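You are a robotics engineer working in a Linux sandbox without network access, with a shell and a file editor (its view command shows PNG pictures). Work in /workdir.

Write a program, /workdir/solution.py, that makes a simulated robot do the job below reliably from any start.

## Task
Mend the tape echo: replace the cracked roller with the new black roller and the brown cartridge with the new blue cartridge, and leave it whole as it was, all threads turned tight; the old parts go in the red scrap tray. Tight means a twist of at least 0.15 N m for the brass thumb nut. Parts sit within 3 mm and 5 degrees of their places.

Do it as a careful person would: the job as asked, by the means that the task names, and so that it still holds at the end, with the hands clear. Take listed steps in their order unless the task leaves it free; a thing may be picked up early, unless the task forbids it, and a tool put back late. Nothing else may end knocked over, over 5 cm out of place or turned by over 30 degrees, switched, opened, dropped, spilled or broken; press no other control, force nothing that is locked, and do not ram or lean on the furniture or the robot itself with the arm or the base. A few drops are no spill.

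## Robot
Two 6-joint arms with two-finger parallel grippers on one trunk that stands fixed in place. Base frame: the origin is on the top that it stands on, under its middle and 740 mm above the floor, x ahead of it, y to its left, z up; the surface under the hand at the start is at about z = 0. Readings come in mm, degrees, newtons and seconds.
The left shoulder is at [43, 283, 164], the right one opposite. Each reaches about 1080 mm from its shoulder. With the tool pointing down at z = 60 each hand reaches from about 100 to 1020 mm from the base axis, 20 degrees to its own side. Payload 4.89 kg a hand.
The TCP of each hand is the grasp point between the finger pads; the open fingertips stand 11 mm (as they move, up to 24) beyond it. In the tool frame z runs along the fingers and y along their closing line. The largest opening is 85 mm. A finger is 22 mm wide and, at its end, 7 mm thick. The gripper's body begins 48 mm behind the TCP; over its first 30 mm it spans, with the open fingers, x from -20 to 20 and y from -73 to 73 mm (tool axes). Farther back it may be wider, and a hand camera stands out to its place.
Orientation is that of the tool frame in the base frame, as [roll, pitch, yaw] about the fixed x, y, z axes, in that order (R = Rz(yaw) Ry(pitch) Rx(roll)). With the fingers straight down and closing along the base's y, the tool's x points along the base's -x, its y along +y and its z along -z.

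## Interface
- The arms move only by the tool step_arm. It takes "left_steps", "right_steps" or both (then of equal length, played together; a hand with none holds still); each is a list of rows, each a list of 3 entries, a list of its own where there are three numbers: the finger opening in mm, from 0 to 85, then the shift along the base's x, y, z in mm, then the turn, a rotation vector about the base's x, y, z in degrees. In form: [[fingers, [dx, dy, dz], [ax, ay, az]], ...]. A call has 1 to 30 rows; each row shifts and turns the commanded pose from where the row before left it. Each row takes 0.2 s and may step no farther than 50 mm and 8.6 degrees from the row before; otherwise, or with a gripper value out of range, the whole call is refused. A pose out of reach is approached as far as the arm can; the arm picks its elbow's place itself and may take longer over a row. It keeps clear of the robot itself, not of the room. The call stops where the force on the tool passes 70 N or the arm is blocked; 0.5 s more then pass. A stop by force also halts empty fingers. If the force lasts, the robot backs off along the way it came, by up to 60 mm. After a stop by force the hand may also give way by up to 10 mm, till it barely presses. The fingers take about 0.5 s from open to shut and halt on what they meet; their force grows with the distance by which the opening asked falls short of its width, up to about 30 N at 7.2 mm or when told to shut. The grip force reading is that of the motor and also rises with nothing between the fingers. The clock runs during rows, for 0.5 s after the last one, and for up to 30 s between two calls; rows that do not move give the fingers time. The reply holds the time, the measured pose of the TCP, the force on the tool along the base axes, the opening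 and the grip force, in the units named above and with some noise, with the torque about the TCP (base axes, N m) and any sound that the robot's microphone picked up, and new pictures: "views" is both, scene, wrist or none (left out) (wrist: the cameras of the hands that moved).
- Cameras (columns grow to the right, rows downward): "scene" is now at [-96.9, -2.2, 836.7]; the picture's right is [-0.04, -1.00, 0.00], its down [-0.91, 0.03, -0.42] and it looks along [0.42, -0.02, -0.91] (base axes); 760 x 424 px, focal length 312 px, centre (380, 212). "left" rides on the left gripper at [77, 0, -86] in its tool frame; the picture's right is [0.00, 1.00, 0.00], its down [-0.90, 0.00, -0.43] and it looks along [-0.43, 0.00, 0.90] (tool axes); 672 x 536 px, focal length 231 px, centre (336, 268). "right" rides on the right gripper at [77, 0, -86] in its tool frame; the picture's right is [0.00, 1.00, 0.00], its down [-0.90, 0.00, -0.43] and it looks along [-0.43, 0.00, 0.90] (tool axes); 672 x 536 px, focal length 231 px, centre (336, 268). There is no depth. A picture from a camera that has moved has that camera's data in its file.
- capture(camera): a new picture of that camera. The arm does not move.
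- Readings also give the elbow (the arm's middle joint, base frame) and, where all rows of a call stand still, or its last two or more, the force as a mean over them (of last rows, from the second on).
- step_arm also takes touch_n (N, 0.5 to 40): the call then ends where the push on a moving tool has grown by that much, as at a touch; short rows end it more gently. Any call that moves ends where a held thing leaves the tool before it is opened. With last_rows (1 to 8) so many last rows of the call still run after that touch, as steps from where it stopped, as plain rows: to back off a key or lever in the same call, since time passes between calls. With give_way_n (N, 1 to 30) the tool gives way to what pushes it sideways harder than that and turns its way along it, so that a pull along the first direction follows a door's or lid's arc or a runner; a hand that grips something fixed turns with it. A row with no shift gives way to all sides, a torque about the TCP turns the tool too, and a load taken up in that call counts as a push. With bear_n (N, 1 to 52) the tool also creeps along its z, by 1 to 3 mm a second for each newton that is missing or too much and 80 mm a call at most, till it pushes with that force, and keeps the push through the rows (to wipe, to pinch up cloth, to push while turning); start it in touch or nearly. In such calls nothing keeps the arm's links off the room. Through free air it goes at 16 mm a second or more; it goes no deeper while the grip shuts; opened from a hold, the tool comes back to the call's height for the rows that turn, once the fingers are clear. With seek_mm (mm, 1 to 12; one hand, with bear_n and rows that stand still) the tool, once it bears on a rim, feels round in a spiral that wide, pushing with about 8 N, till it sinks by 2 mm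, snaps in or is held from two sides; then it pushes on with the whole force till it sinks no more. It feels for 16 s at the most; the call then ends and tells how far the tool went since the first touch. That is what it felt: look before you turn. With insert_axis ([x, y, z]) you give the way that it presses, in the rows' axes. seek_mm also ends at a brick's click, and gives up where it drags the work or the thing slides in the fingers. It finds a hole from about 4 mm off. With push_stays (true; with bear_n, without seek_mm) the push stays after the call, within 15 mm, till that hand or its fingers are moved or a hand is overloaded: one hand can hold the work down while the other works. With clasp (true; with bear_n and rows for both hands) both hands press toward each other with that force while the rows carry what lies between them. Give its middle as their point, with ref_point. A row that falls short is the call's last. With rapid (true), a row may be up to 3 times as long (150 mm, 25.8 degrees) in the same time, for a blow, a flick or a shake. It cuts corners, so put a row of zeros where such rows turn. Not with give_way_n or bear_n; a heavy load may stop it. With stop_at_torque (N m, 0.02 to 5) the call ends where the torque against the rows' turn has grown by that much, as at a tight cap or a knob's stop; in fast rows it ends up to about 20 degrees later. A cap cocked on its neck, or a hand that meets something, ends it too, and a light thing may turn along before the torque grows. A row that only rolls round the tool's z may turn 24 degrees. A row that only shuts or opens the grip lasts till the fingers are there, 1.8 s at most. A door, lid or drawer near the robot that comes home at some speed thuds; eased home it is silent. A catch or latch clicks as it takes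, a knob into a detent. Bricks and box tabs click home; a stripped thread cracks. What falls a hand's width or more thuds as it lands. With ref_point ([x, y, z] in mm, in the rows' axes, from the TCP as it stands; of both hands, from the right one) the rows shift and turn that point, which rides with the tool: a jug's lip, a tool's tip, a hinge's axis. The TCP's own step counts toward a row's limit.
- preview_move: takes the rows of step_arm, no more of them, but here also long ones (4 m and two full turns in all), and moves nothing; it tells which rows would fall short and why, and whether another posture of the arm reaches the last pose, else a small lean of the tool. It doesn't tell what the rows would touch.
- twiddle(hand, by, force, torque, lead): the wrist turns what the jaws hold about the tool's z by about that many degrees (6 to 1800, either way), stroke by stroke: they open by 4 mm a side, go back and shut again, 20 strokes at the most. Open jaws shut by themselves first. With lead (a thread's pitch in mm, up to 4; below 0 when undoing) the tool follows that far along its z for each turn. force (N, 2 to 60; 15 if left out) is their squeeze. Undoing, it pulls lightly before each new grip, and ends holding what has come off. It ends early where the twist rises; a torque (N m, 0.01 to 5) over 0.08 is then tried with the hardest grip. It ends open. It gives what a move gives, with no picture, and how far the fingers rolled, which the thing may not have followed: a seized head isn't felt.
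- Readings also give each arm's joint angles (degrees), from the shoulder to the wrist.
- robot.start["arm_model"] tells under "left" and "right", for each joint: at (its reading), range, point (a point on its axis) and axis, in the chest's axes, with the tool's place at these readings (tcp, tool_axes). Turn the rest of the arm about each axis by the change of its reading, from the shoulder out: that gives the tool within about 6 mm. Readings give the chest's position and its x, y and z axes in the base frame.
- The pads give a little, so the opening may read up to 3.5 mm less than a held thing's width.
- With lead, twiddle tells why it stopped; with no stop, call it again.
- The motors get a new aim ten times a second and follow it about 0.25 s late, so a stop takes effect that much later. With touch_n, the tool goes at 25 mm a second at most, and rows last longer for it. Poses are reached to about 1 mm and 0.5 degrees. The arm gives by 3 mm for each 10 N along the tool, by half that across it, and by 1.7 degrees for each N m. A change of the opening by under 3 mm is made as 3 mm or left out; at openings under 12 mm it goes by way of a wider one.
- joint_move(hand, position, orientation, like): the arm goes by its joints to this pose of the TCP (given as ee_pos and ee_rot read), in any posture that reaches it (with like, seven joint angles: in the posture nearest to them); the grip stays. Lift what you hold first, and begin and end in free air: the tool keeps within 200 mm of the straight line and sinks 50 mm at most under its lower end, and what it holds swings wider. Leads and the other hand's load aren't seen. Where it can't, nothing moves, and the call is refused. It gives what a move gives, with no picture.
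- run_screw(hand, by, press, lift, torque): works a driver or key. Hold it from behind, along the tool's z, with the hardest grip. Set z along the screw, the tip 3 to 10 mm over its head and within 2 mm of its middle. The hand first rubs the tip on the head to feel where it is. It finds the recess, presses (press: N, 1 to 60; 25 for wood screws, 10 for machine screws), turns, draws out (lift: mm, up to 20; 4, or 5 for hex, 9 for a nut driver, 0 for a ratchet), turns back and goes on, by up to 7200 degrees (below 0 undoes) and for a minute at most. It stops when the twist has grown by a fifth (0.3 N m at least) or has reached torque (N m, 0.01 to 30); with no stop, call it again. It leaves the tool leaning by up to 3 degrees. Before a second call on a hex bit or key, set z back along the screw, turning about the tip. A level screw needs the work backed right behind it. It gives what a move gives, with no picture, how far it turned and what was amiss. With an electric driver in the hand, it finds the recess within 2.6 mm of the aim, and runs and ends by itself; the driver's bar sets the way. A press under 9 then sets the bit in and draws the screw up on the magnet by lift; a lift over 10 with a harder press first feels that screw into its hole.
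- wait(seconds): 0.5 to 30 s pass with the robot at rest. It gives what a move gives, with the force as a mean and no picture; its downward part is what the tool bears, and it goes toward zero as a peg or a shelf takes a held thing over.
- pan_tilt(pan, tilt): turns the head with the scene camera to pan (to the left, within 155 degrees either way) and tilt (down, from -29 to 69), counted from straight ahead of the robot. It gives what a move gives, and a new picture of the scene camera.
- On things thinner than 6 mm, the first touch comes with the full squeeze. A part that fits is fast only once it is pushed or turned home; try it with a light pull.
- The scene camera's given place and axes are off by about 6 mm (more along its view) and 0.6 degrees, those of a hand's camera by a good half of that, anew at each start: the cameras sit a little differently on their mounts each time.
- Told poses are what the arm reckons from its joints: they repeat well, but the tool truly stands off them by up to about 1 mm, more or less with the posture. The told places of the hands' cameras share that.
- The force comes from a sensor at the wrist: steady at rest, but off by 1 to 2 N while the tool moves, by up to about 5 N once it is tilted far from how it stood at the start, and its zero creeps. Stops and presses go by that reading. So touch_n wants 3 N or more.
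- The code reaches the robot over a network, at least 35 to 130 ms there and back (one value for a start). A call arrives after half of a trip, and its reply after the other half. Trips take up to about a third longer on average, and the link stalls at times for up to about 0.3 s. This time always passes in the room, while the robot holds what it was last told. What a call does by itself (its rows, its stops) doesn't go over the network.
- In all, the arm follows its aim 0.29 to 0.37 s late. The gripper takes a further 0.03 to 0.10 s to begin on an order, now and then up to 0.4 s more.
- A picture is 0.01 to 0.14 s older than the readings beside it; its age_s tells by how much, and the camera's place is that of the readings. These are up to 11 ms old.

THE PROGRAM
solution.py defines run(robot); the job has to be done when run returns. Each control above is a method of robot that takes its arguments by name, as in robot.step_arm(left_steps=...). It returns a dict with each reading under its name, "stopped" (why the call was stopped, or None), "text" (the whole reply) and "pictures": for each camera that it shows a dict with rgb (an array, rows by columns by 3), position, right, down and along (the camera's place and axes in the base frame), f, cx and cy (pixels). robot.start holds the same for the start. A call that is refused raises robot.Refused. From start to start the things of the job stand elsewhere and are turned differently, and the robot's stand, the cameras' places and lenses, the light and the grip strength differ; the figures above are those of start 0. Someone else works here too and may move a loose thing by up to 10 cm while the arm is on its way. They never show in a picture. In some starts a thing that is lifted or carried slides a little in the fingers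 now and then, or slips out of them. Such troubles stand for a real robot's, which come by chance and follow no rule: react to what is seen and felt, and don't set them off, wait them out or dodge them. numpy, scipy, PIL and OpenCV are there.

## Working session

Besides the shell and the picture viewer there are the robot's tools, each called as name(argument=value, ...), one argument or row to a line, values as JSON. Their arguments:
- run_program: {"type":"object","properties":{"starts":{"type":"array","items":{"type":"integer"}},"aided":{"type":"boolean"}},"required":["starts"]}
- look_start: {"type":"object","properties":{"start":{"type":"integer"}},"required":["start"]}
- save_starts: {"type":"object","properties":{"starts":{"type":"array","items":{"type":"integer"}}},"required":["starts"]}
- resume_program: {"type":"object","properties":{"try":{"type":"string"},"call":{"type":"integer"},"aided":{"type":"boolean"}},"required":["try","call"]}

Start 0 reads:
time_s: 0.0
left_ee_pos: [512.0, 228.9, 379.2]
left_ee_rot: [180.0, 0.0, 179.9]
left_contact_force: [0.2, 0.0, -0.1]
left_wrist_torque: [0.0, 0.03, 0.0]
left_width: 85.2
left_grasp_force: 0.0
left_joint angles: [7.0, -2.5, 0.0, 87.7, 85.2, 90.0, 7.0]
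left_elbow: [41.1, 415.1, 589.0]
right_ee_pos: [541.6, -144.7, 317.6]
right_ee_rot: [179.9, 0.0, 179.9]
right_contact_force: [0.4, 0.1, 0.1]
right_wrist_torque: [-0.02, 0.06, 0.0]
right_width: 85.2
right_grasp_force: 0.0
right_joint angles: [15.7, 6.4, 0.0, 87.6, 94.0, 89.9, 15.8]
right_elbow: [102.9, -400.9, 585.9]
chest position: [0.0, 0.0, 164.1]
chest axes: [[1.0, -0.0004, 0.0], [0.0004, 1.0, 0.0], [0.0, 0.0, 1.0]]
head pan, tilt: [-2.1, 65.0]
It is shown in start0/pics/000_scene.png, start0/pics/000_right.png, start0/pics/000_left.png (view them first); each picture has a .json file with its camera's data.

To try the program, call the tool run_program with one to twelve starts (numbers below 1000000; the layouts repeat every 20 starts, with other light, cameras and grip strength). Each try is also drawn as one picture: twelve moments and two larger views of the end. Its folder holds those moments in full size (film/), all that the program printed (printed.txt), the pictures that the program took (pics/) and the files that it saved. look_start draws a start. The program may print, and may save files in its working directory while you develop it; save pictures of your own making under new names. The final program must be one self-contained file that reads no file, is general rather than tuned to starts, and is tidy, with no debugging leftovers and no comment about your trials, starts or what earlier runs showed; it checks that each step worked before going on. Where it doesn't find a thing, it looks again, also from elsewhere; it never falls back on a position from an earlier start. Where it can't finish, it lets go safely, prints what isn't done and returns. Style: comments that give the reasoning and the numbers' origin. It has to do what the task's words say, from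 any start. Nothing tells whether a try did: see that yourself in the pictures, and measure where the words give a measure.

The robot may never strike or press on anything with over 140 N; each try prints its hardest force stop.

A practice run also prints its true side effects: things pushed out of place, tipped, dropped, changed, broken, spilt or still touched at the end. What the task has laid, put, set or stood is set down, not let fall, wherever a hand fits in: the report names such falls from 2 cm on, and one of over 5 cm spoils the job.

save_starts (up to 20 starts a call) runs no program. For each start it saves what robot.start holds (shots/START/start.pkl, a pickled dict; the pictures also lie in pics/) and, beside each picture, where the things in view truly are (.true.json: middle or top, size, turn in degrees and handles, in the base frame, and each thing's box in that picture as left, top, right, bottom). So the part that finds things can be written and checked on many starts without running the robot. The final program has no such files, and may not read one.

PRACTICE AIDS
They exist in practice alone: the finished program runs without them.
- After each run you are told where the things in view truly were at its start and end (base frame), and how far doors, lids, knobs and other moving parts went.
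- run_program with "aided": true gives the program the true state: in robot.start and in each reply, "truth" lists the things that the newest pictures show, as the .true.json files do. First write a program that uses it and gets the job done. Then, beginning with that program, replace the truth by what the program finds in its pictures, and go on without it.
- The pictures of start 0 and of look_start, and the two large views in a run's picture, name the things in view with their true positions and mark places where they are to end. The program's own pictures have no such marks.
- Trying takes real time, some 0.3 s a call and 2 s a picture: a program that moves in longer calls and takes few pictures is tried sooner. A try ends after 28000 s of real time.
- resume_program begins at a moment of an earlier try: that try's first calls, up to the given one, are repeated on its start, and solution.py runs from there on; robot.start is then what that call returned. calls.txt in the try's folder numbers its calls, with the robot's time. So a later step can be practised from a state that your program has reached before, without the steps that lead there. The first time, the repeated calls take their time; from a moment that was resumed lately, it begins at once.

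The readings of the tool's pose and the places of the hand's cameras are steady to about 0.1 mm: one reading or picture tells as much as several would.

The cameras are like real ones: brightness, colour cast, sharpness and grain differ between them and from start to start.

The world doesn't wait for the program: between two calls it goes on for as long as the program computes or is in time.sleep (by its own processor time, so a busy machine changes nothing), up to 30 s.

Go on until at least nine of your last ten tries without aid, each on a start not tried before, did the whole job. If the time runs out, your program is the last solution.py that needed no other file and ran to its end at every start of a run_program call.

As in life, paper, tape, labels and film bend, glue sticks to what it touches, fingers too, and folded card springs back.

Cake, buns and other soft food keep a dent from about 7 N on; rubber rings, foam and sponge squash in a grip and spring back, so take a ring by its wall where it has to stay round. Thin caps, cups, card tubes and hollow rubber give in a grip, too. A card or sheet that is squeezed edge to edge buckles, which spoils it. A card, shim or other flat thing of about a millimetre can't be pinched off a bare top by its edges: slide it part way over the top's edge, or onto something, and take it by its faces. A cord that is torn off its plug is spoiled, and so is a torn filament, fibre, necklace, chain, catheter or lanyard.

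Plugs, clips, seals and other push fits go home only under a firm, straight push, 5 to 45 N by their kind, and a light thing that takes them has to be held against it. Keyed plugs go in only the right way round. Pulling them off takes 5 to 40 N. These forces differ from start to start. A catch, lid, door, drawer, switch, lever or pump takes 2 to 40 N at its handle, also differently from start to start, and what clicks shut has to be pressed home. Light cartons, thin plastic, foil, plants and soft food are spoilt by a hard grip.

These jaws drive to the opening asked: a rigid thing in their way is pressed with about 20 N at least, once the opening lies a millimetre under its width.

```bash
cd /workdir; ls -laR . | head -50; cat start0/pics/*.json; nproc; free -g; python3 -V; pip list 2>/dev/null
```

```text
.:
total 16
drwxr-xr-x  4 agent agent 4096 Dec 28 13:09 .
drwxr-xr-x 22 root  root  4096 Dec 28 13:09 ..
drwxr-xr-x  2 agent agent 4096 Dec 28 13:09 pics
drwxr-xr-x  3 agent agent 4096 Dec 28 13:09 start0

./pics:
total 8
drwxr-xr-x 2 agent agent 4096 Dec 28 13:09 .
drwxr-xr-x 4 agent agent 4096 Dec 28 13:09 ..

./start0:
total 12
drwxr-xr-x 3 agent agent 4096 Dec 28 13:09 .
drwxr-xr-x 4 agent agent 4096 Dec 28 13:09 ..
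drwxr-xr-x 2 agent agent 4096 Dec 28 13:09 pics

./start0/pics:
total 1532
drwxr-xr-x 2 agent agent   4096 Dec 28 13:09 .
drwxr-xr-x 3 agent agent   4096 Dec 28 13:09 ..
-rw-r--r-- 1 agent agent    193 Jan  1  1970 000_left.json
-rw-r--r-- 1 agent agent 489130 Jan  1  1970 000_left.png
-rw-r--r-- 1 agent agent    193 Jan  1  1970 000_right.json
-rw-r--r-- 1 agent agent 544602 Jan  1  1970 000_right.png
-rw-r--r-- 1 agent agent    194 Jan  1  1970 000_scene.json
-rw-r--r-- 1 agent agent 508433 Jan  1  1970 000_scene.png
{"position": [434.9, 228.8, 464.9], "right": [0.0017, 1.0, 0.0001], "down": [0.9035, -0.0016, 0.4285], "along": [0.4285, -0.0007, -0.9035], "f": 231.0, "cx": 336.0, "cy": 268.0, "age_s": 0.035}{"position": [465.1, -146.0, 402.5], "right": [0.0017, 1.0, 0.0022], "down": [0.9033, -0.0025, 0.4291], "along": [0.4291, 0.0012, -0.9033], "f": 231.0, "cx": 336.0, "cy": 268.0, "age_s": 0.039}{"position": [-96.9, -2.2, 836.7], "right": [-0.0373, -0.9993, 0.0], "down": [-0.906, 0.0338, -0.4219], "along": [0.4216, -0.0157, -0.9067], "f": 312.4, "cx": 380.0, "cy": 212.0, "age_s": 0.029}2
               total        used        free      shared  buff/cache   available
Mem:               3           0           3           0           0           3
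Swap:              0           0           0
Python 3.13.15
```

View /workdir/start0/pics/000_scene.png

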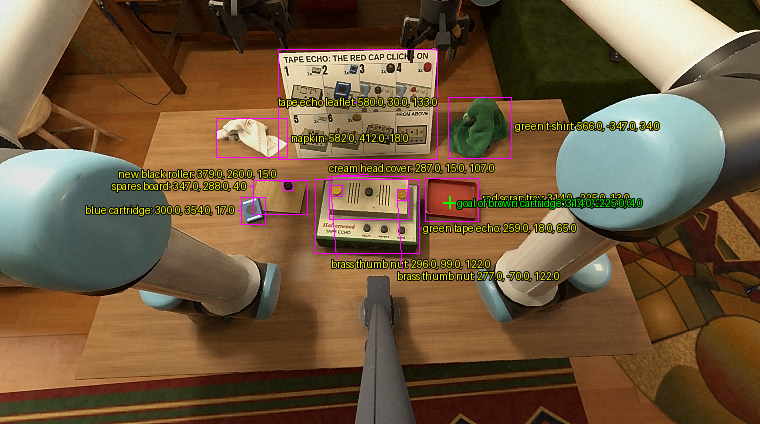

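View /workdir/start0/pics/000_right.png

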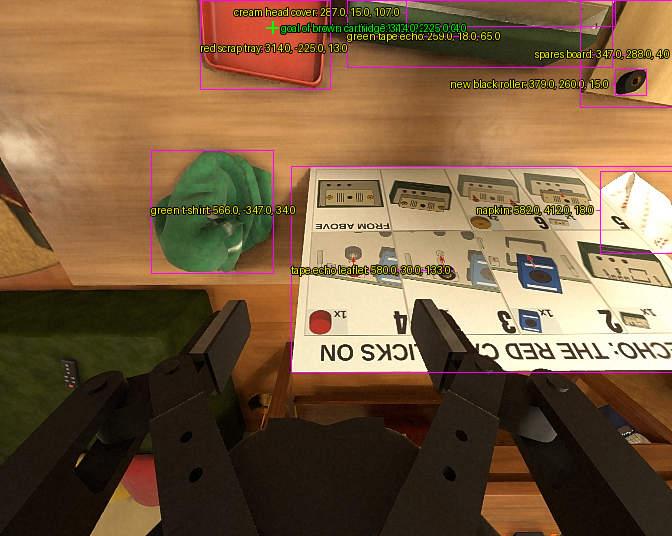

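View /workdir/start0/pics/000_left.png

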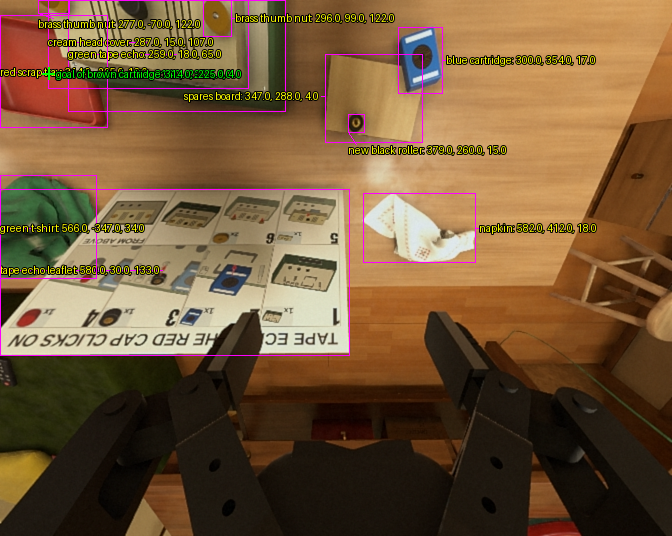

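save_starts(
  starts=[0,1,2,3,4,5,6,7,8,9,10,11,12,13,14,15,16,17,18,19],
)

```text
shots/0: start.pkl, pics/000_scene.true.json, pics/000_right.true.json, pics/000_left.true.json
shots/1: start.pkl, pics/000_scene.true.json, pics/000_right.true.json, pics/000_left.true.json
shots/2: start.pkl, pics/000_scene.true.json, pics/000_right.true.json, pics/000_left.true.json
shots/3: start.pkl, pics/000_scene.true.json, pics/000_right.true.json, pics/000_left.true.json
shots/4: start.pkl, pics/000_scene.true.json, pics/000_right.true.json, pics/000_left.true.json
shots/5: start.pkl, pics/000_scene.true.json, pics/000_right.true.json, pics/000_left.true.json
shots/6: start.pkl, pics/000_scene.true.json, pics/000_right.true.json, pics/000_left.true.json
shots/7: start.pkl, pics/000_scene.true.json, pics/000_right.true.json, pics/000_left.true.json
shots/8: start.pkl, pics/000_scene.true.json, pics/000_right.true.json, pics/000_left.true.json
shots/9: start.pkl, pics/000_scene.true.json, pics/000_right.true.json, pics/000_left.true.json
shots/10: start.pkl, pics/000_scene.true.json, pics/000_right.true.json, pics/000_left.true.json
shots/11: start.pkl, pics/000_scene.true.json, pics/000_right.true.json, pics/000_left.true.json
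shots/12: start.pkl, pics/000_scene.true.json, pics/000_right.true.json, pics/000_left.true.json
shots/13: start.pkl, pics/000_scene.true.json, pics/000_right.true.json, pics/000_left.true.json
shots/14: start.pkl, pics/000_scene.true.json, pics/000_right.true.json, pics/000_left.true.json
shots/15: start.pkl, pics/000_scene.true.json, pics/000_right.true.json, pics/000_left.true.json
shots/16: start.pkl, pics/000_scene.true.json, pics/000_right.true.json, pics/000_left.true.json
shots/17: start.pkl, pics/000_scene.true.json, pics/000_right.true.json, pics/000_left.true.json
shots/18: start.pkl, pics/000_scene.true.json, pics/000_right.true.json, pics/000_left.true.json
shots/19: start.pkl, pics/000_scene.true.json, pics/000_right.true.json, pics/000_left.true.json
```

```bash
cd /workdir; ls shots/0 shots/0/pics; cat shots/0/pics/000_scene.true.json; echo; python3 -c "
import pickle
s=pickle.load(open('shots/0/start.pkl','rb'))
for k,v in s.items():
    if k=='pictures':
        for c,p in v.items(): print(c,{a:(b if a!='rgb' else b.shape) for a,b in p.items()})
    else: print(k,repr(v))
"; python3 -c "import cv2,scipy,numpy,PIL;print(cv2.__version__,scipy.__version__,numpy.__version__,PIL.__version__)"; python3 -c "import matplotlib"
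```

```text
shots/0:
pics
start.pkl

shots/0/pics:
000_left.json
000_left.png
000_left.true.json
000_right.json
000_right.png
000_right.true.json
000_scene.json
000_scene.png
000_scene.true.json
{"time_s": 0.0, "things": [{"name": "green tape echo", "centre": [259.0, 18.0, 65.0], "size": [270.0, 180.0, 130.0], "yaw": -96.0, "tilt": 0, "foot_top_z": [0.0, 130.0], "box": [315, 179, 419, 253]}, {"name": "new black roller", "centre": [379.0, 260.0, 15.0], "size": [25.0, 24.0, 13.0], "yaw": -101.0, "tilt": 0, "foot_top_z": [8.0, 21.0], "box": [283, 181, 293, 190]}, {"name": "blue cartridge", "centre": [300.0, 354.0, 17.0], "size": [50.0, 66.0, 20.0], "yaw": -74.0, "tilt": 11, "foot_top_z": [0.0, 35.0], "box": [241, 197, 265, 224]}, {"name": "cream head cover", "centre": [287.0, 15.0, 107.0], "size": [200.0, 100.0, 54.0], "yaw": -96.0, "tilt": 0, "foot_top_z": [80.0, 134.0], "box": [329, 176, 408, 219]}, {"name": "brass thumb nut", "centre": [296.0, 99.0, 122.0], "size": [26.0, 26.0, 13.0], "yaw": -96.0, "tilt": 0, "foot_top_z": [116.0, 129.0], "box": [331, 185, 342, 196]}, {"name": "brass thumb nut", "centre": [277.0, -70.0, 122.0], "size": [26.0, 26.0, 13.0], "yaw": -96.0, "tilt": 0, "foot_top_z": [116.0, 129.0], "box": [397, 189, 407, 200]}, {"name": "scrap tray", "top": [314.0, -225.0, 4.0], "size": [144.0, 114.0], "yaw": -99.0}, {"name": "tape echo leaflet", "centre": [580.0, 30.0, 133.0], "size": [420.0, 193.0, 265.0], "yaw": -90.0, "tilt": 0, "foot_top_z": [0.0, 265.0], "box": [278, 49, 437, 159]}, {"name": "green t-shirt", "centre": [566.0, -347.0, 34.0], "corners": [[556.0, -456.0, 9.0], [668.0, -371.0, 2.0], [491.0, -244.0, 6.0], [459.0, -328.0, 13.0]], "top_z": 120.0, "own_corners": [[497.0, -347.0, 2.0], [554.0, -347.0, 1.0], [594.0, -441.0, 1.0], [507.0, -265.0,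 5.0]], "lies_open": 0.21, "neck": [657.0, -353.0, 2.0], "box": [448, 97, 511, 158]}, {"name": "red scrap tray", "centre": [314.0, -225.0, 13.0], "size": [150.0, 120.0, 25.0], "yaw": -99.0, "tilt": 0, "foot_top_z": [0.0, 25.0], "box": [425, 178, 478, 221]}, {"name": "napkin", "centre": [582.0, 412.0, 18.0], "corners": [[546.0, 280.0, 1.0], [606.0, 521.0, 1.0], [606.0, 521.0, 1.0], [491.0, 337.0, 5.0]], "top_z": 58.0, "own_corners": [[606.0, 521.0, 1.0], [562.0, 439.0, 2.0], [546.0, 280.0, 1.0], [634.0, 389.0, 1.0]], "lies_open": 0.26, "box": [216, 118, 287, 157]}, {"name": "spares board", "centre": [347.0, 288.0, 4.0], "size": [150.0, 100.0, 8.0], "yaw": -97.0, "tilt": 0, "foot_top_z": [0.0, 8.0], "box": [253, 180, 307, 214]}]}
stopped None
text 'time_s: 0.0\nleft_ee_pos: [512.0, 228.9, 379.2]\nleft_ee_rot: [180.0, 0.0, 179.9]\nleft_contact_force: [0.2, 0.0, -0.1]\nleft_wrist_torque: [0.0, 0.03, 0.0]\nleft_width: 85.2\nleft_grasp_force: 0.0\nleft_joint angles: [7.0, -2.5, 0.0, 87.7, 85.2, 90.0, 7.0]\nleft_elbow: [41.1, 415.1, 589.0]\nright_ee_pos: [541.6, -144.7, 317.6]\nright_ee_rot: [179.9, 0.0, 179.9]\nright_contact_force: [0.4, 0.1, 0.1]\nright_wrist_torque: [-0.02, 0.06, 0.0]\nright_width: 85.2\nright_grasp_force: 0.0\nright_joint angles: [15.7, 6.4, 0.0, 87.6, 94.0, 89.9, 15.8]\nright_elbow: [102.9, -400.9, 585.9]\nchest position: [0.0, 0.0, 164.1]\nchest axes: [[1.0, -0.0004, 0.0], [0.0004, 1.0, 0.0], [0.0, 0.0, 1.0]]\nhead pan, tilt: [-2.1, 65.0]'
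time_s 0.0
left_ee_pos [512.0, 228.9, 379.2]
left_ee_rot [180.0, 0.0, 179.9]
left_contact_force [0.2, 0.0, -0.1]
left_wrist_torque [0.0, 0.03, 0.0]
left_width 85.2
left_grasp_force 0.0
left_joint angles [7.0, -2.5, 0.0, 87.7, 85.2, 90.0, 7.0]
left_elbow [41.1, 415.1, 589.0]
right_ee_pos [541.6, -144.7, 317.6]
right_ee_rot [179.9, 0.0, 179.9]
right_contact_force [0.4, 0.1, 0.1]
right_wrist_torque [-0.02, 0.06, 0.0]
right_width 85.2
right_grasp_force 0.0
right_joint angles [15.7, 6.4, 0.0, 87.6, 94.0, 89.9, 15.8]
right_elbow [102.9, -400.9, 585.9]
chest position [0.0, 0.0, 164.1]
chest axes [[1.0, -0.0004, 0.0], [0.0004, 1.0, 0.0], [0.0, 0.0, 1.0]]
head pan, tilt [-2.1, 65.0]
scene {'position': array([-96.9,  -2.2, 836.7]), 'right': array([-0.0373, -0.9993,  0.    ]), 'down': array([-0.906 ,  0.0338, -0.4219]), 'along': array([ 0.4216, -0.0157, -0.9067]), 'f': 312.4, 'cx': 380.0, 'cy': 212.0, 'age_s': 0.029, 'rgb': (424, 760, 3)}
right {'position': array([ 465.1, -146. ,  402.5]), 'right': array([0.0017, 1.    , 0.0022]), 'down': array([ 0.9033, -0.0025,  0.4291]), 'along': array([ 0.4291,  0.0012, -0.9033]), 'f': 231.0, 'cx': 336.0, 'cy': 268.0, 'age_s': 0.039, 'rgb': (536, 672, 3)}
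left {'position': array([434.9, 228.8, 464.9]), 'right': array([1.7e-03, 1.0e+00, 1.0e-04]), 'down': array([ 0.9035, -0.0016,  0.4285]), 'along': array([ 4.285e-01, -7.000e-04, -9.035e-01]), 'f': 231.0, 'cx': 336.0, 'cy': 268.0, 'age_s': 0.035, 'rgb': (536, 672, 3)}
arm_model {'left': {'at': [7.03, -2.5, 0.01, 87.71, 85.21, 89.99, 6.99], 'range': [[-170.0, 170.0], [-95.0, 112.0], [0.0, 0.0], [2.0, 164.0], [-66.0, 273.0], [-170.0, 170.0], [-175.0, 175.0]], 'point': [[60.0, 420.0, 0.0], [43.1, 283.0, 0.0], [43.1, 283.0, 0.0], [40.8, 415.3, 424.6], [428.5, 367.5, 457.3], [412.9, 241.4, 457.3], [512.2, 229.2, 357.3]], 'axis': [[0.0, 0.0, -1.0], [0.1224, 0.9925, 0.0], [0.0, 0.0, 0.0], [0.1224, 0.9925, 0.0], [-0.1224, -0.9925, 0.0], [0.9925, -0.1224, -0.0001], [0.0001, 0.0001, 1.0]], 'slides': [False, False, False, False, False, False, False], 'tcp': [512.1, 229.2, 215.3], 'tool_axes': [[-1.0, 0.0007, 0.0001], [0.0007, 1.0, -0.0001], [-0.0001, -0.0001, -1.0]]}, 'right': {'at': [15.74, 6.37, 0.0, 87.56, 93.99, 89.92, 15.79], 'range': [[-170.0, 170.0], [-95.0, 112.0], [0.0, 0.0], [2.0, 164.0], [-66.0, 273.0], [-170.0, 170.0], [-175.0, 175.0]], 'point': [[60.0, -420.0, 0.0], [22.6, -287.2, 0.0], [22.6, -287.2, 0.0], [103.5, -400.5, 422.4], [479.9, -294.4, 395.5], [445.5, -172.1, 395.5], [541.8, -144.8, 295.6]], 'axis': [[0.0, 0.0, 1.0], [-0.2713, 0.9625, 0.0], [0.0, 0.0, 0.0], [-0.2713, 0.9625, 0.0], [0.2713, -0.9625, 0.0], [-0.9625, -0.2713, -0.0009], [0.0005, 0.0016, -1.0]], 'slides': [False, False, False, False, False, False, False], 'tcp': [541.8, -144.6, 153.5], 'tool_axes': [[-1.0, 0.0008, -0.0005], [0.0008, 1.0, 0.0016], [0.0005, 0.0016, -1.0]]}}
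4.12.0 1.16.1 2.3.5 12.3.0Traceback (most recent call last):
  File "<string>", line 1, in <module>
    import matplotlib
ModuleNotFoundError: No module named 'matplotlib'
```

```bash
cd /workdir; mkdir -p v; python3 -c "
import cv2,numpy as np
for k in range(0,20,10):
    ims=[]
    for s in range(k,k+10):
        im=cv2.imread(f'shots/{s}/pics/000_scene.png'); cv2.putText(im,str(s),(10,30),0,1,(0,255,255),2); ims.append(im)
    cv2.imwrite(f'v/sc{k}.png',np.vstack([np.hstack(ims[i:i+2]) for i in range(0,10,2)]))
"
```

```text
(no output)
```

View /workdir/v/sc0.png

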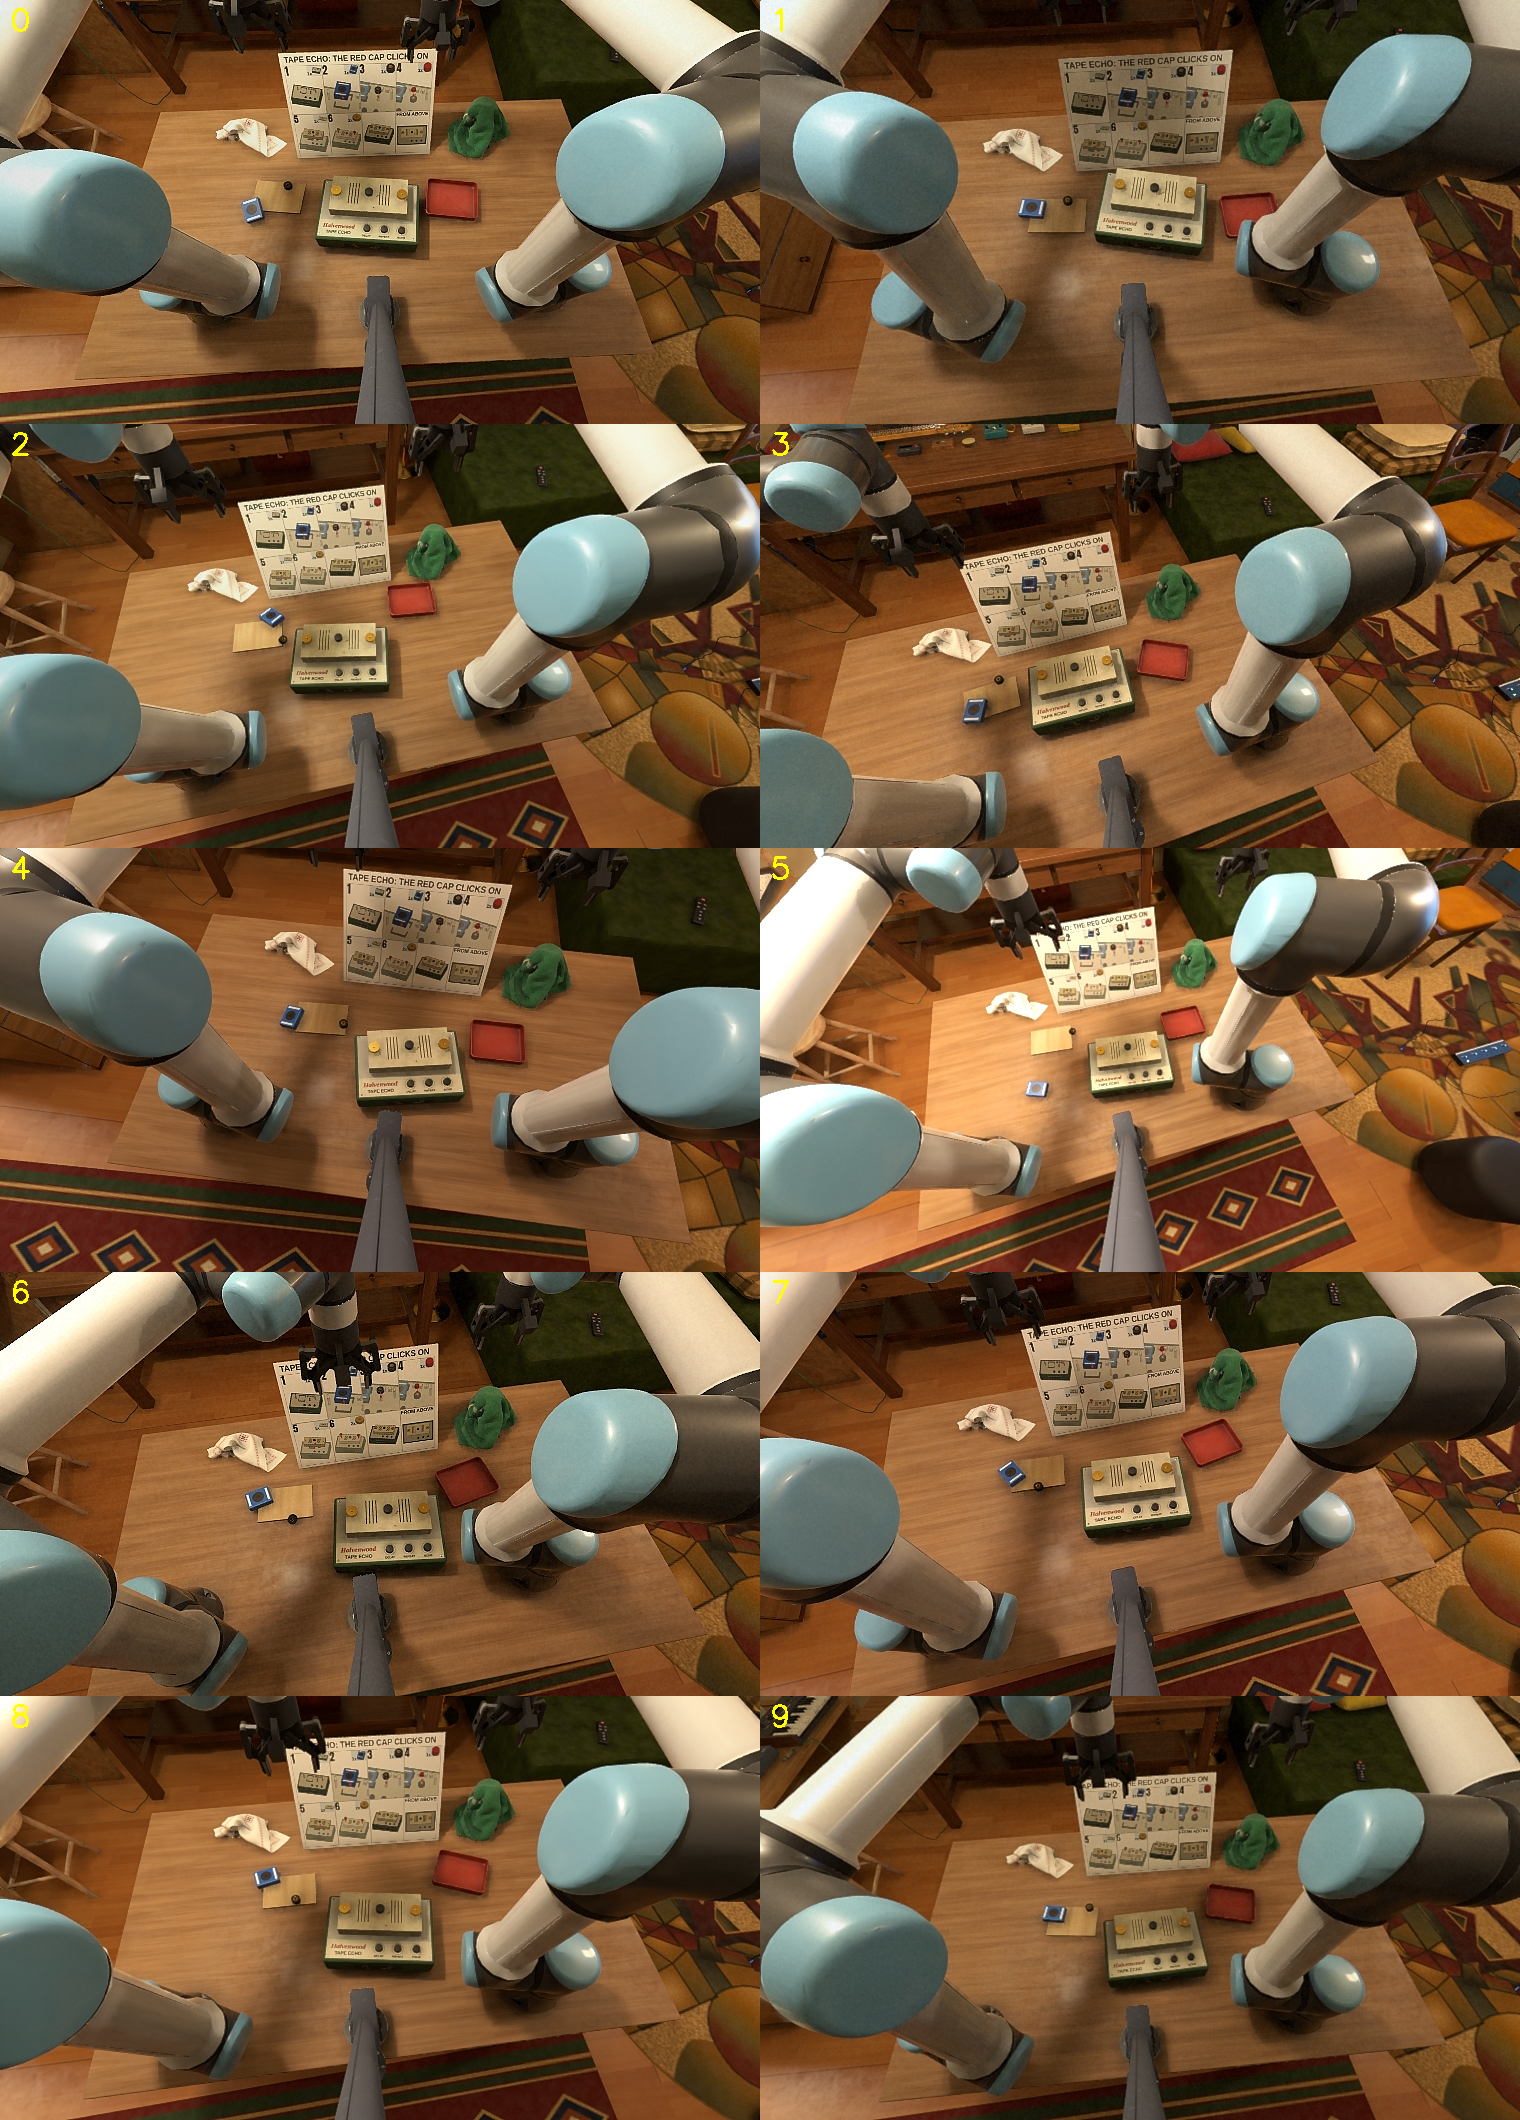

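View /workdir/v/sc10.png

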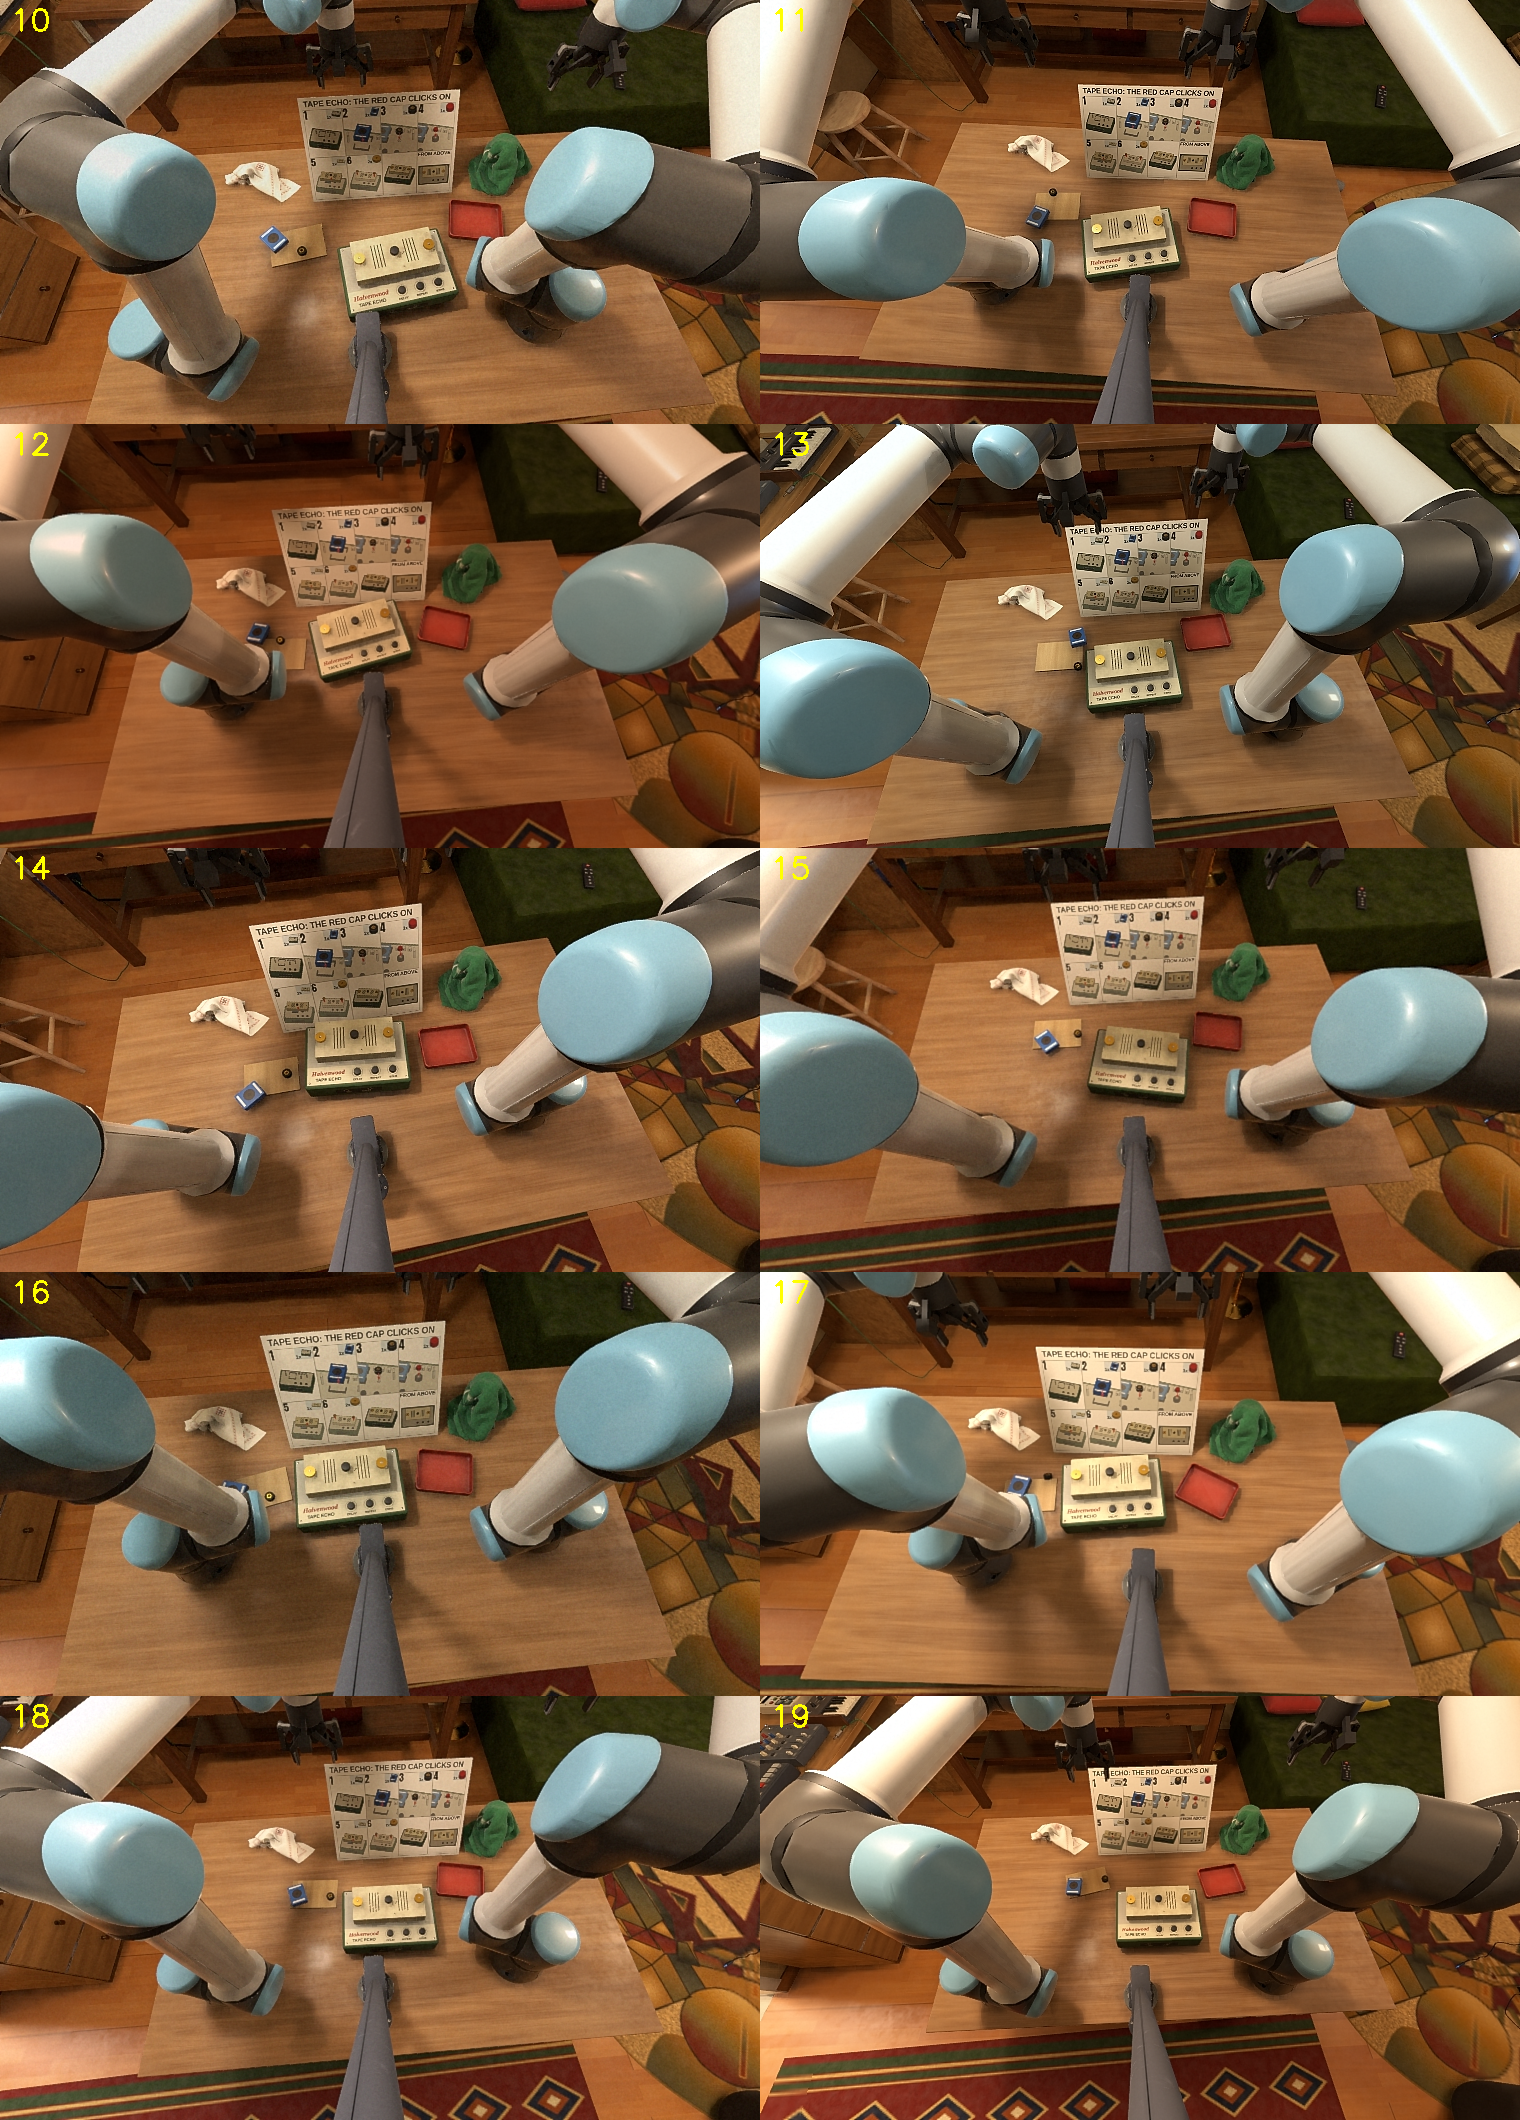

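```bash
cd /workdir; python3 -c "
import json,pickle
for s in range(20):
    st=pickle.load(open(f'shots/{s}/start.pkl','rb'))
    print('==',s,st['left_ee_pos'],st['left_ee_rot'],st['right_ee_pos'],st['right_ee_rot'],st['head pan, tilt'],st['scene']['position'],st['scene']['f'],st['left']['f'],st['right']['f'])
    seen=set()
    for c in ['scene','left','right']:
      for t in json.load(open(f'shots/{s}/pics/000_{c}.true.json'))['things']:
        k=(t['name'],str(t.get('centre')))
        if k in seen or t['name']=='scrap tray': continue
        seen.add(k)
        print('   ',t['name'],[int(x) for x in t.get('centre')],[int(x) for x in t.get('size',[])],t.get('yaw'),t.get('tilt') or '',t.get('foot_top_z') if 'cart' in t['name'] else '')
" > v/all.txt; head -130 v/all.txt
```

```text
Traceback (most recent call last):
  File "<string>", line 5, in <module>
    print('==',s,st['left_ee_pos'],st['left_ee_rot'],st['right_ee_pos'],st['right_ee_rot'],st['head pan, tilt'],st['scene']['position'],st['scene']['f'],st['left']['f'],st['right']['f'])
                                                                                                                ~~^^^^^^^^^
KeyError: 'scene'
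```

```bash
cd /workdir; python3 -c "
import json,pickle
for s in range(20):
    st=pickle.load(open(f'shots/{s}/start.pkl','rb'))
    P=st['pictures']
    print('==',s,st['left_ee_pos'],st['left_ee_rot'],st['right_ee_pos'],st['right_ee_rot'],st['head pan, tilt'],P['scene']['position'],P['scene']['f'],P['left']['f'],P['right']['f'], st['chest position'], st['arm_model']['left']['point'][0], st['arm_model']['right']['point'][0])
    seen=set(); out=[]
    for c in ['scene','left','right']:
      for t in json.load(open(f'shots/{s}/pics/000_{c}.true.json'))['things']:
        k=(t['name'],str(t.get('centre')))
        if k in seen or t['name'] in('scrap tray','brass thumb nut','cream head cover'): continue
        seen.add(k)
        out.append('%s %s %s %s'%(t['name'].split()[-1],[int(x) for x in t.get('centre')],t.get('yaw',''),('t%d'%t['tilt']) if t.get('tilt') else ''))
    print('   ','| '.join(sorted(out)))
" > v/all.txt; cat v/all.txt
```

```text
== 0 [512.0, 228.9, 379.2] [180.0, 0.0, 179.9] [541.6, -144.7, 317.6] [179.9, 0.0, 179.9] [-2.1, 65.0] [-96.9  -2.2 836.7] 312.4 231.0 231.0 [0.0, 0.0, 164.1] [60.0, 420.0, 0.0] [60.0, -420.0, 0.0]
    board [347, 288, 4] -97.0 | cartridge [300, 354, 17] -74.0 t11| echo [259, 18, 65] -96.0 | leaflet [580, 30, 133] -90.0 | napkin [582, 412, 18]  | roller [379, 260, 15] -101.0 | t-shirt [566, -347, 34]  | tray [314, -225, 13] -99.0 
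== 1 [557.2, 66.5, 385.3] [180.0, 0.0, 180.0] [576.8, -444.1, 322.0] [180.0, 0.1, -180.0] [-4.3, 64.5] [-96.2  -4.8 837.3] 337.1 231.0 231.0 [-0.0, -0.2, 163.9] [60.0, 420.0, 0.0] [60.0, -420.0, 0.0]
    cartridge [316, 256, 18] -9.0 | echo [268, -62, 65] -102.0 | leaflet [530, -70, 133] -90.0 | napkin [532, 312, 18]  | roller [335, 162, 15] 32.0 | t-shirt [516, -447, 34]  
== 2 [492.9, 268.1, 391.7] [-180.0, 0.0, 180.0] [547.5, -280.9, 393.7] [-180.0, 0.0, 179.9] [-11.2, 63.3] [-95.8 -12.6 838.6] 296.1 231.0 231.0 [-0.2, 0.1, 164.0] [60.0, 420.0, 0.0] [60.0, -420.0, 0.0]
    board [403, 280, 4] -93.0 | cartridge [453, 232, 18] -48.0 t12| echo [253, 31, 65] -100.0 | leaflet [631, 32, 133] -90.0 | napkin [632, 412, 18]  | roller [367, 203, 13] 81.0 t39| t-shirt [616, -347, 34]  | tray [435, -223, 13] -95.0 
== 3 [501.9, 250.8, 370.0] [-180.0, -0.1, -180.0] [574.2, -260.0, 373.1] [-179.9, 0.0, 179.9] [-17.4, 56.3] [-89.5 -22.2 847.1] 304.7 231.0 231.0 [0.1, 0.1, 163.8] [60.0, 420.0, 0.0] [60.0, -420.0, 0.0]
    board [351, 285, 4] -86.0 | cartridge [322, 325, 18] -105.0 | echo [286, 31, 65] -93.0 | leaflet [585, 51, 133] -90.0 | napkin [582, 412, 18]  | roller [402, 259, 15] 96.0 | t-shirt [566, -347, 34]  | tray [323, -228, 13] -117.0 
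== 4 [531.7, 177.5, 358.8] [-179.9, 0.0, 179.9] [528.0, -311.5, 333.5] [-180.0, 0.0, -180.0] [6.8, 67.6] [-100.8    7.1  833.9] 323.1 231.0 231.0 [-0.0, -0.1, 163.8] [60.0, 420.0, 0.0] [60.0, -420.0, 0.0]
    board [345, 232, 4] -87.0 | cartridge [331, 314, 17] -102.0 t13| echo [208, -31, 65] -79.0 | leaflet [580, -20, 133] -90.0 | napkin [582, 362, 18]  | roller [331, 163, 15] -176.0 | t-shirt [566, -397, 34]  | tray [331, -275, 13] -90.0 
== 5 [465.4, 94.1, 370.0] [-180.0, 0.0, 179.9] [589.5, -508.3, 338.0] [180.0, 0.0, 179.9] [-16.0, 65.9] [-100.4  -17.   835.8] 253.0 231.0 231.0 [-0.0, 0.2, 164.0] [60.0, 420.0, 0.0] [60.0, -420.0, 0.0]
    board [432, 185, 4] -96.0 | cartridge [252, 256, 10] -20.0 | echo [235, -68, 65] -98.0 | leaflet [633, -68, 133] -92.0 | napkin [632, 312, 18]  | roller [444, 103, 12] 172.0 t32| t-shirt [616, -447, 34]  
== 6 [388.6, -17.3, 362.4] [-180.0, 0.1, 179.9] [506.9, -391.2, 320.2] [-179.9, 0.0, 179.9] [-9.7, 62.2] [-94.2 -11.3 839.8] 331.1 231.0 231.0 [-0.1, -0.1, 164.2] [60.0, 420.0, 0.0] [60.0, -420.0, 0.0]
    board [331, 187, 4] -93.0 | cartridge [350, 256, 18] 15.0 | echo [184, -76, 65] -97.0 | leaflet [533, -65, 133] -90.0 | roller [276, 169, 13] 20.0 t42| t-shirt [516, -447, 34]  | tray [307, -326, 13] -78.0 
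== 7 [546.9, 125.1, 354.3] [-179.9, 0.0, -180.0] [567.7, -373.2, 313.9] [-179.8, 0.0, 180.0] [-11.7, 63.5] [-96.3 -13.2 838.3] 329.3 231.0 231.0 [0.1, -0.0, 163.9] [60.0, 420.0, 0.0] [60.0, -420.0, 0.0]
    board [415, 186, 4] -93.0 | cartridge [422, 255, 18] -59.0 | echo [266, -68, 65] -95.0 | leaflet [630, -77, 133] -90.0 | napkin [632, 312, 18]  | roller [366, 185, 15] -91.0 | t-shirt [616, -447, 34]  | tray [400, -330, 13] -79.0 
== 8 [466.0, 90.0, 369.9] [179.9, -0.1, 179.9] [558.6, -380.5, 318.0] [-179.9, 0.1, -180.0] [-7.0, 63.4] [-95.3  -7.9 838.5] 327.3 231.0 231.0 [-0.2, -0.2, 164.1] [60.0, 420.0, 0.0] [60.0, -420.0, 0.0]
    board [400, 180, 4] -90.0 | cartridge [443, 242, 18] 14.0 | echo [225, -59, 65] -99.0 | leaflet [631, -75, 133] -92.0 | napkin [632, 312, 18]  | roller [364, 161, 15] 144.0 | t-shirt [616, -447, 34]  | tray [400, -321, 13] -112.0 
== 9 [473.6, 34.6, 390.5] [180.0, 0.0, 180.0] [591.8, -389.8, 359.9] [-179.9, 0.1, 179.8] [-5.2, 59.8] [-90.4  -6.3 842.8] 306.6 231.0 231.0 [-0.3, -0.3, 164.0] [60.0, 420.0, 0.0] [60.0, -420.0, 0.0]
    board [370, 177, 4] -96.0 | cartridge [393, 232, 18] 169.0 | echo [242, -60, 65] -88.0 | leaflet [633, -78, 133] -91.0 | roller [408, 124, 15] -78.0 | t-shirt [616, -447, 34]  | tray [380, -320, 13] -105.0 
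== 10 [560.8, 20.5, 325.2] [180.0, 0.0, -180.0] [485.7, -497.4, 351.6] [179.9, 0.0, 179.9] [-5.4, 60.7] [-91.4  -6.5 841.4] 330.5 231.0 231.0 [-0.1, -0.1, 164.1] [60.0, 420.0, 0.0] [60.0, -420.0, 0.0]
    board [296, 183, 4] -81.0 | cartridge [312, 245, 18] 133.0 | echo [178, -78, 65] -82.0 | leaflet [530, -70, 133] -90.0 | napkin [532, 312, 18]  | roller [272, 168, 15] 73.0 | t-shirt [516, -447, 34]  | tray [326, -326, 13] -102.0 
== 11 [462.8, 316.9, 420.5] [-180.0, 0.0, 180.0] [456.8, -129.3, 414.7] [180.0, 0.0, 179.9] [2.7, 64.8] [-96.7   3.1 836.9] 283.2 231.0 231.0 [0.1, -0.1, 164.2] [60.0, 420.0, 0.0] [60.0, -420.0, 0.0]
    board [309, 290, 4] -86.0 | cartridge [260, 340, 18] 73.0 | echo [178, 37, 65] -78.0 | leaflet [530, 0, 133] -88.0 | napkin [532, 412, 18]  | roller [355, 310, 15] -171.0 | t-shirt [516, -347, 34]  | tray [294, -219, 13] -96.0 
== 12 [564.9, 307.4, 364.3] [-180.0, 0.1, 180.0] [466.2, -92.3, 371.1] [-180.0, 0.1, 180.0] [-3.4, 69.2] [-102.7   -3.4  832.3] 284.7 231.0 231.0 [-0.1, -0.1, 164.1] [60.0, 420.0, 0.0] [60.0, -420.0, 0.0]
    cartridge [243, 353, 16] 75.0 t9| echo [189, 36, 65] -77.0 | leaflet [430, 30, 133] -90.0 | napkin [432, 412, 18]  | roller [215, 283, 15] 73.0 | t-shirt [416, -347, 34]  
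== 13 [463.8, 101.5, 362.9] [-180.0, 0.0, -180.0] [591.2, -264.0, 320.6] [180.0, 0.0, -180.0] [-3.6, 62.8] [-94.1  -4.2 839.2] 282.9 231.0 231.0 [0.0, -0.1, 163.9] [60.0, 420.0, 0.0] [60.0, -420.0, 0.0]
    board [300, 230, 4] -90.0 | cartridge [356, 171, 17] 103.0 t11| echo [199, -3, 65] -87.0 | leaflet [536, -46, 133] -91.0 | napkin [532, 362, 18]  | roller [254, 168, 15] -36.0 | t-shirt [516, -397, 34]  | tray [343, -252, 13] -87.0 
== 14 [447.9, 158.1, 414.2] [-180.0, 0.0, 180.0] [515.9, -219.5, 405.8] [180.0, 0.1, 180.0] [-9.9, 66.3] [-99.6 -10.5 835.3] 314.9 231.0 231.0 [0.1, -0.1, 163.9] [60.0, 420.0, 0.0] [60.0, -420.0, 0.0]
    cartridge [202, 284, 18] 34.0 | echo [249, -13, 65] -95.0 | leaflet [480, -20, 133] -90.0 | napkin [482, 362, 18]  | roller [250, 185, 15] -90.0 | t-shirt [466, -397, 34]  
== 15 [465.2, 95.9, 413.3] [180.0, 0.0, 180.0] [494.7, -372.8, 400.0] [-180.0, 0.0, -180.0] [-3.7, 66.4] [-98.9  -4.  835.2] 291.4 231.0 231.0 [0.1, -0.1, 164.0] [60.0, 420.0, 0.0] [60.0, -420.0, 0.0]
    board [377, 226, 4] -90.0 | cartridge [343, 253, 18] -54.0 | echo [235, -26, 65] -101.0 | leaflet [580, -20, 133] -90.0 | roller [368, 160, 15] -45.0 | t-shirt [566, -397, 34]  | tray [347, -279, 13] -103.0 
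== 16 [561.1, 380.1, 345.2] [-179.9, 0.0, 179.9] [534.8, -168.5, 320.3] [179.9, 0.0, 179.9] [-5.3, 69.9] [-103.9   -5.2  831.6] 327.0 231.0 231.0 [0.0, 0.0, 164.0] [60.0, 420.0, 0.0] [60.0, -420.0, 0.0]
    cartridge [215, 355, 18] -16.0 | echo [183, 46, 65] -88.0 | leaflet [435, 0, 133] -89.0 | napkin [432, 412, 18]  | roller [194, 260, 15] -3.0 | t-shirt [416, -347, 34]  | tray [222, -210, 13] -101.0 
== 17 [500.6, 425.2, 313.4] [-180.0, 0.0, 179.9] [471.0, -56.5, 415.4] [180.0, 0.0, 180.0] [0.9, 66.2] [-98.4   1.  835.4] 318.0 231.0 231.0 [-0.1, -0.1, 164.0] [60.0, 420.0, 0.0] [60.0, -420.0, 0.0]
    board [244, 328, 4] -87.0 | cartridge [262, 357, 18] -102.0 | echo [233, 85, 65] -84.0 | leaflet [482, 68, 133] -90.0 | napkin [482, 462, 18]  | roller [301, 282, 13] -121.0 t40
== 18 [549.5, 110.4, 316.3] [-180.0, -0.1, -180.0] [553.7, -497.1, 410.3] [180.0, 0.0, -180.0] [-4.5, 67.0] [-99.7  -4.8 834.6] 280.1 231.0 231.0 [0.0, 0.0, 163.9] [60.0, 420.0, 0.0] [60.0, -420.0, 0.0]
    board [318, 179, 4] -94.0 | cartridge [312, 230, 18] -74.0 | echo [195, -53, 65] -91.0 | leaflet [532, -110, 133] -91.0 | napkin [532, 312, 18]  | roller [300, 125, 15] 27.0 | t-shirt [516, -447, 34]  
== 19 [548.2, 118.2, 340.2] [180.0, 0.0, -180.0] [549.4, -477.1, 372.3] [179.9, 0.0, 180.0] [-2.7, 64.4] [-96.1  -3.1 837.4] 259.4 231.0 231.0 [0.0, 0.1, 163.9] [60.0, 420.0, 0.0] [60.0, -420.0, 0.0]
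    board [413, 178, 4] -77.0 | cartridge [388, 223, 18] 86.0 | echo [242, -67, 65] -91.0 | leaflet [630, -70, 133] -90.0 | napkin [632, 312, 18]  | roller [418, 112, 15] -5.0 | t-shirt [616, -447, 34]  | tray [392, -314, 13] -81.0 
```

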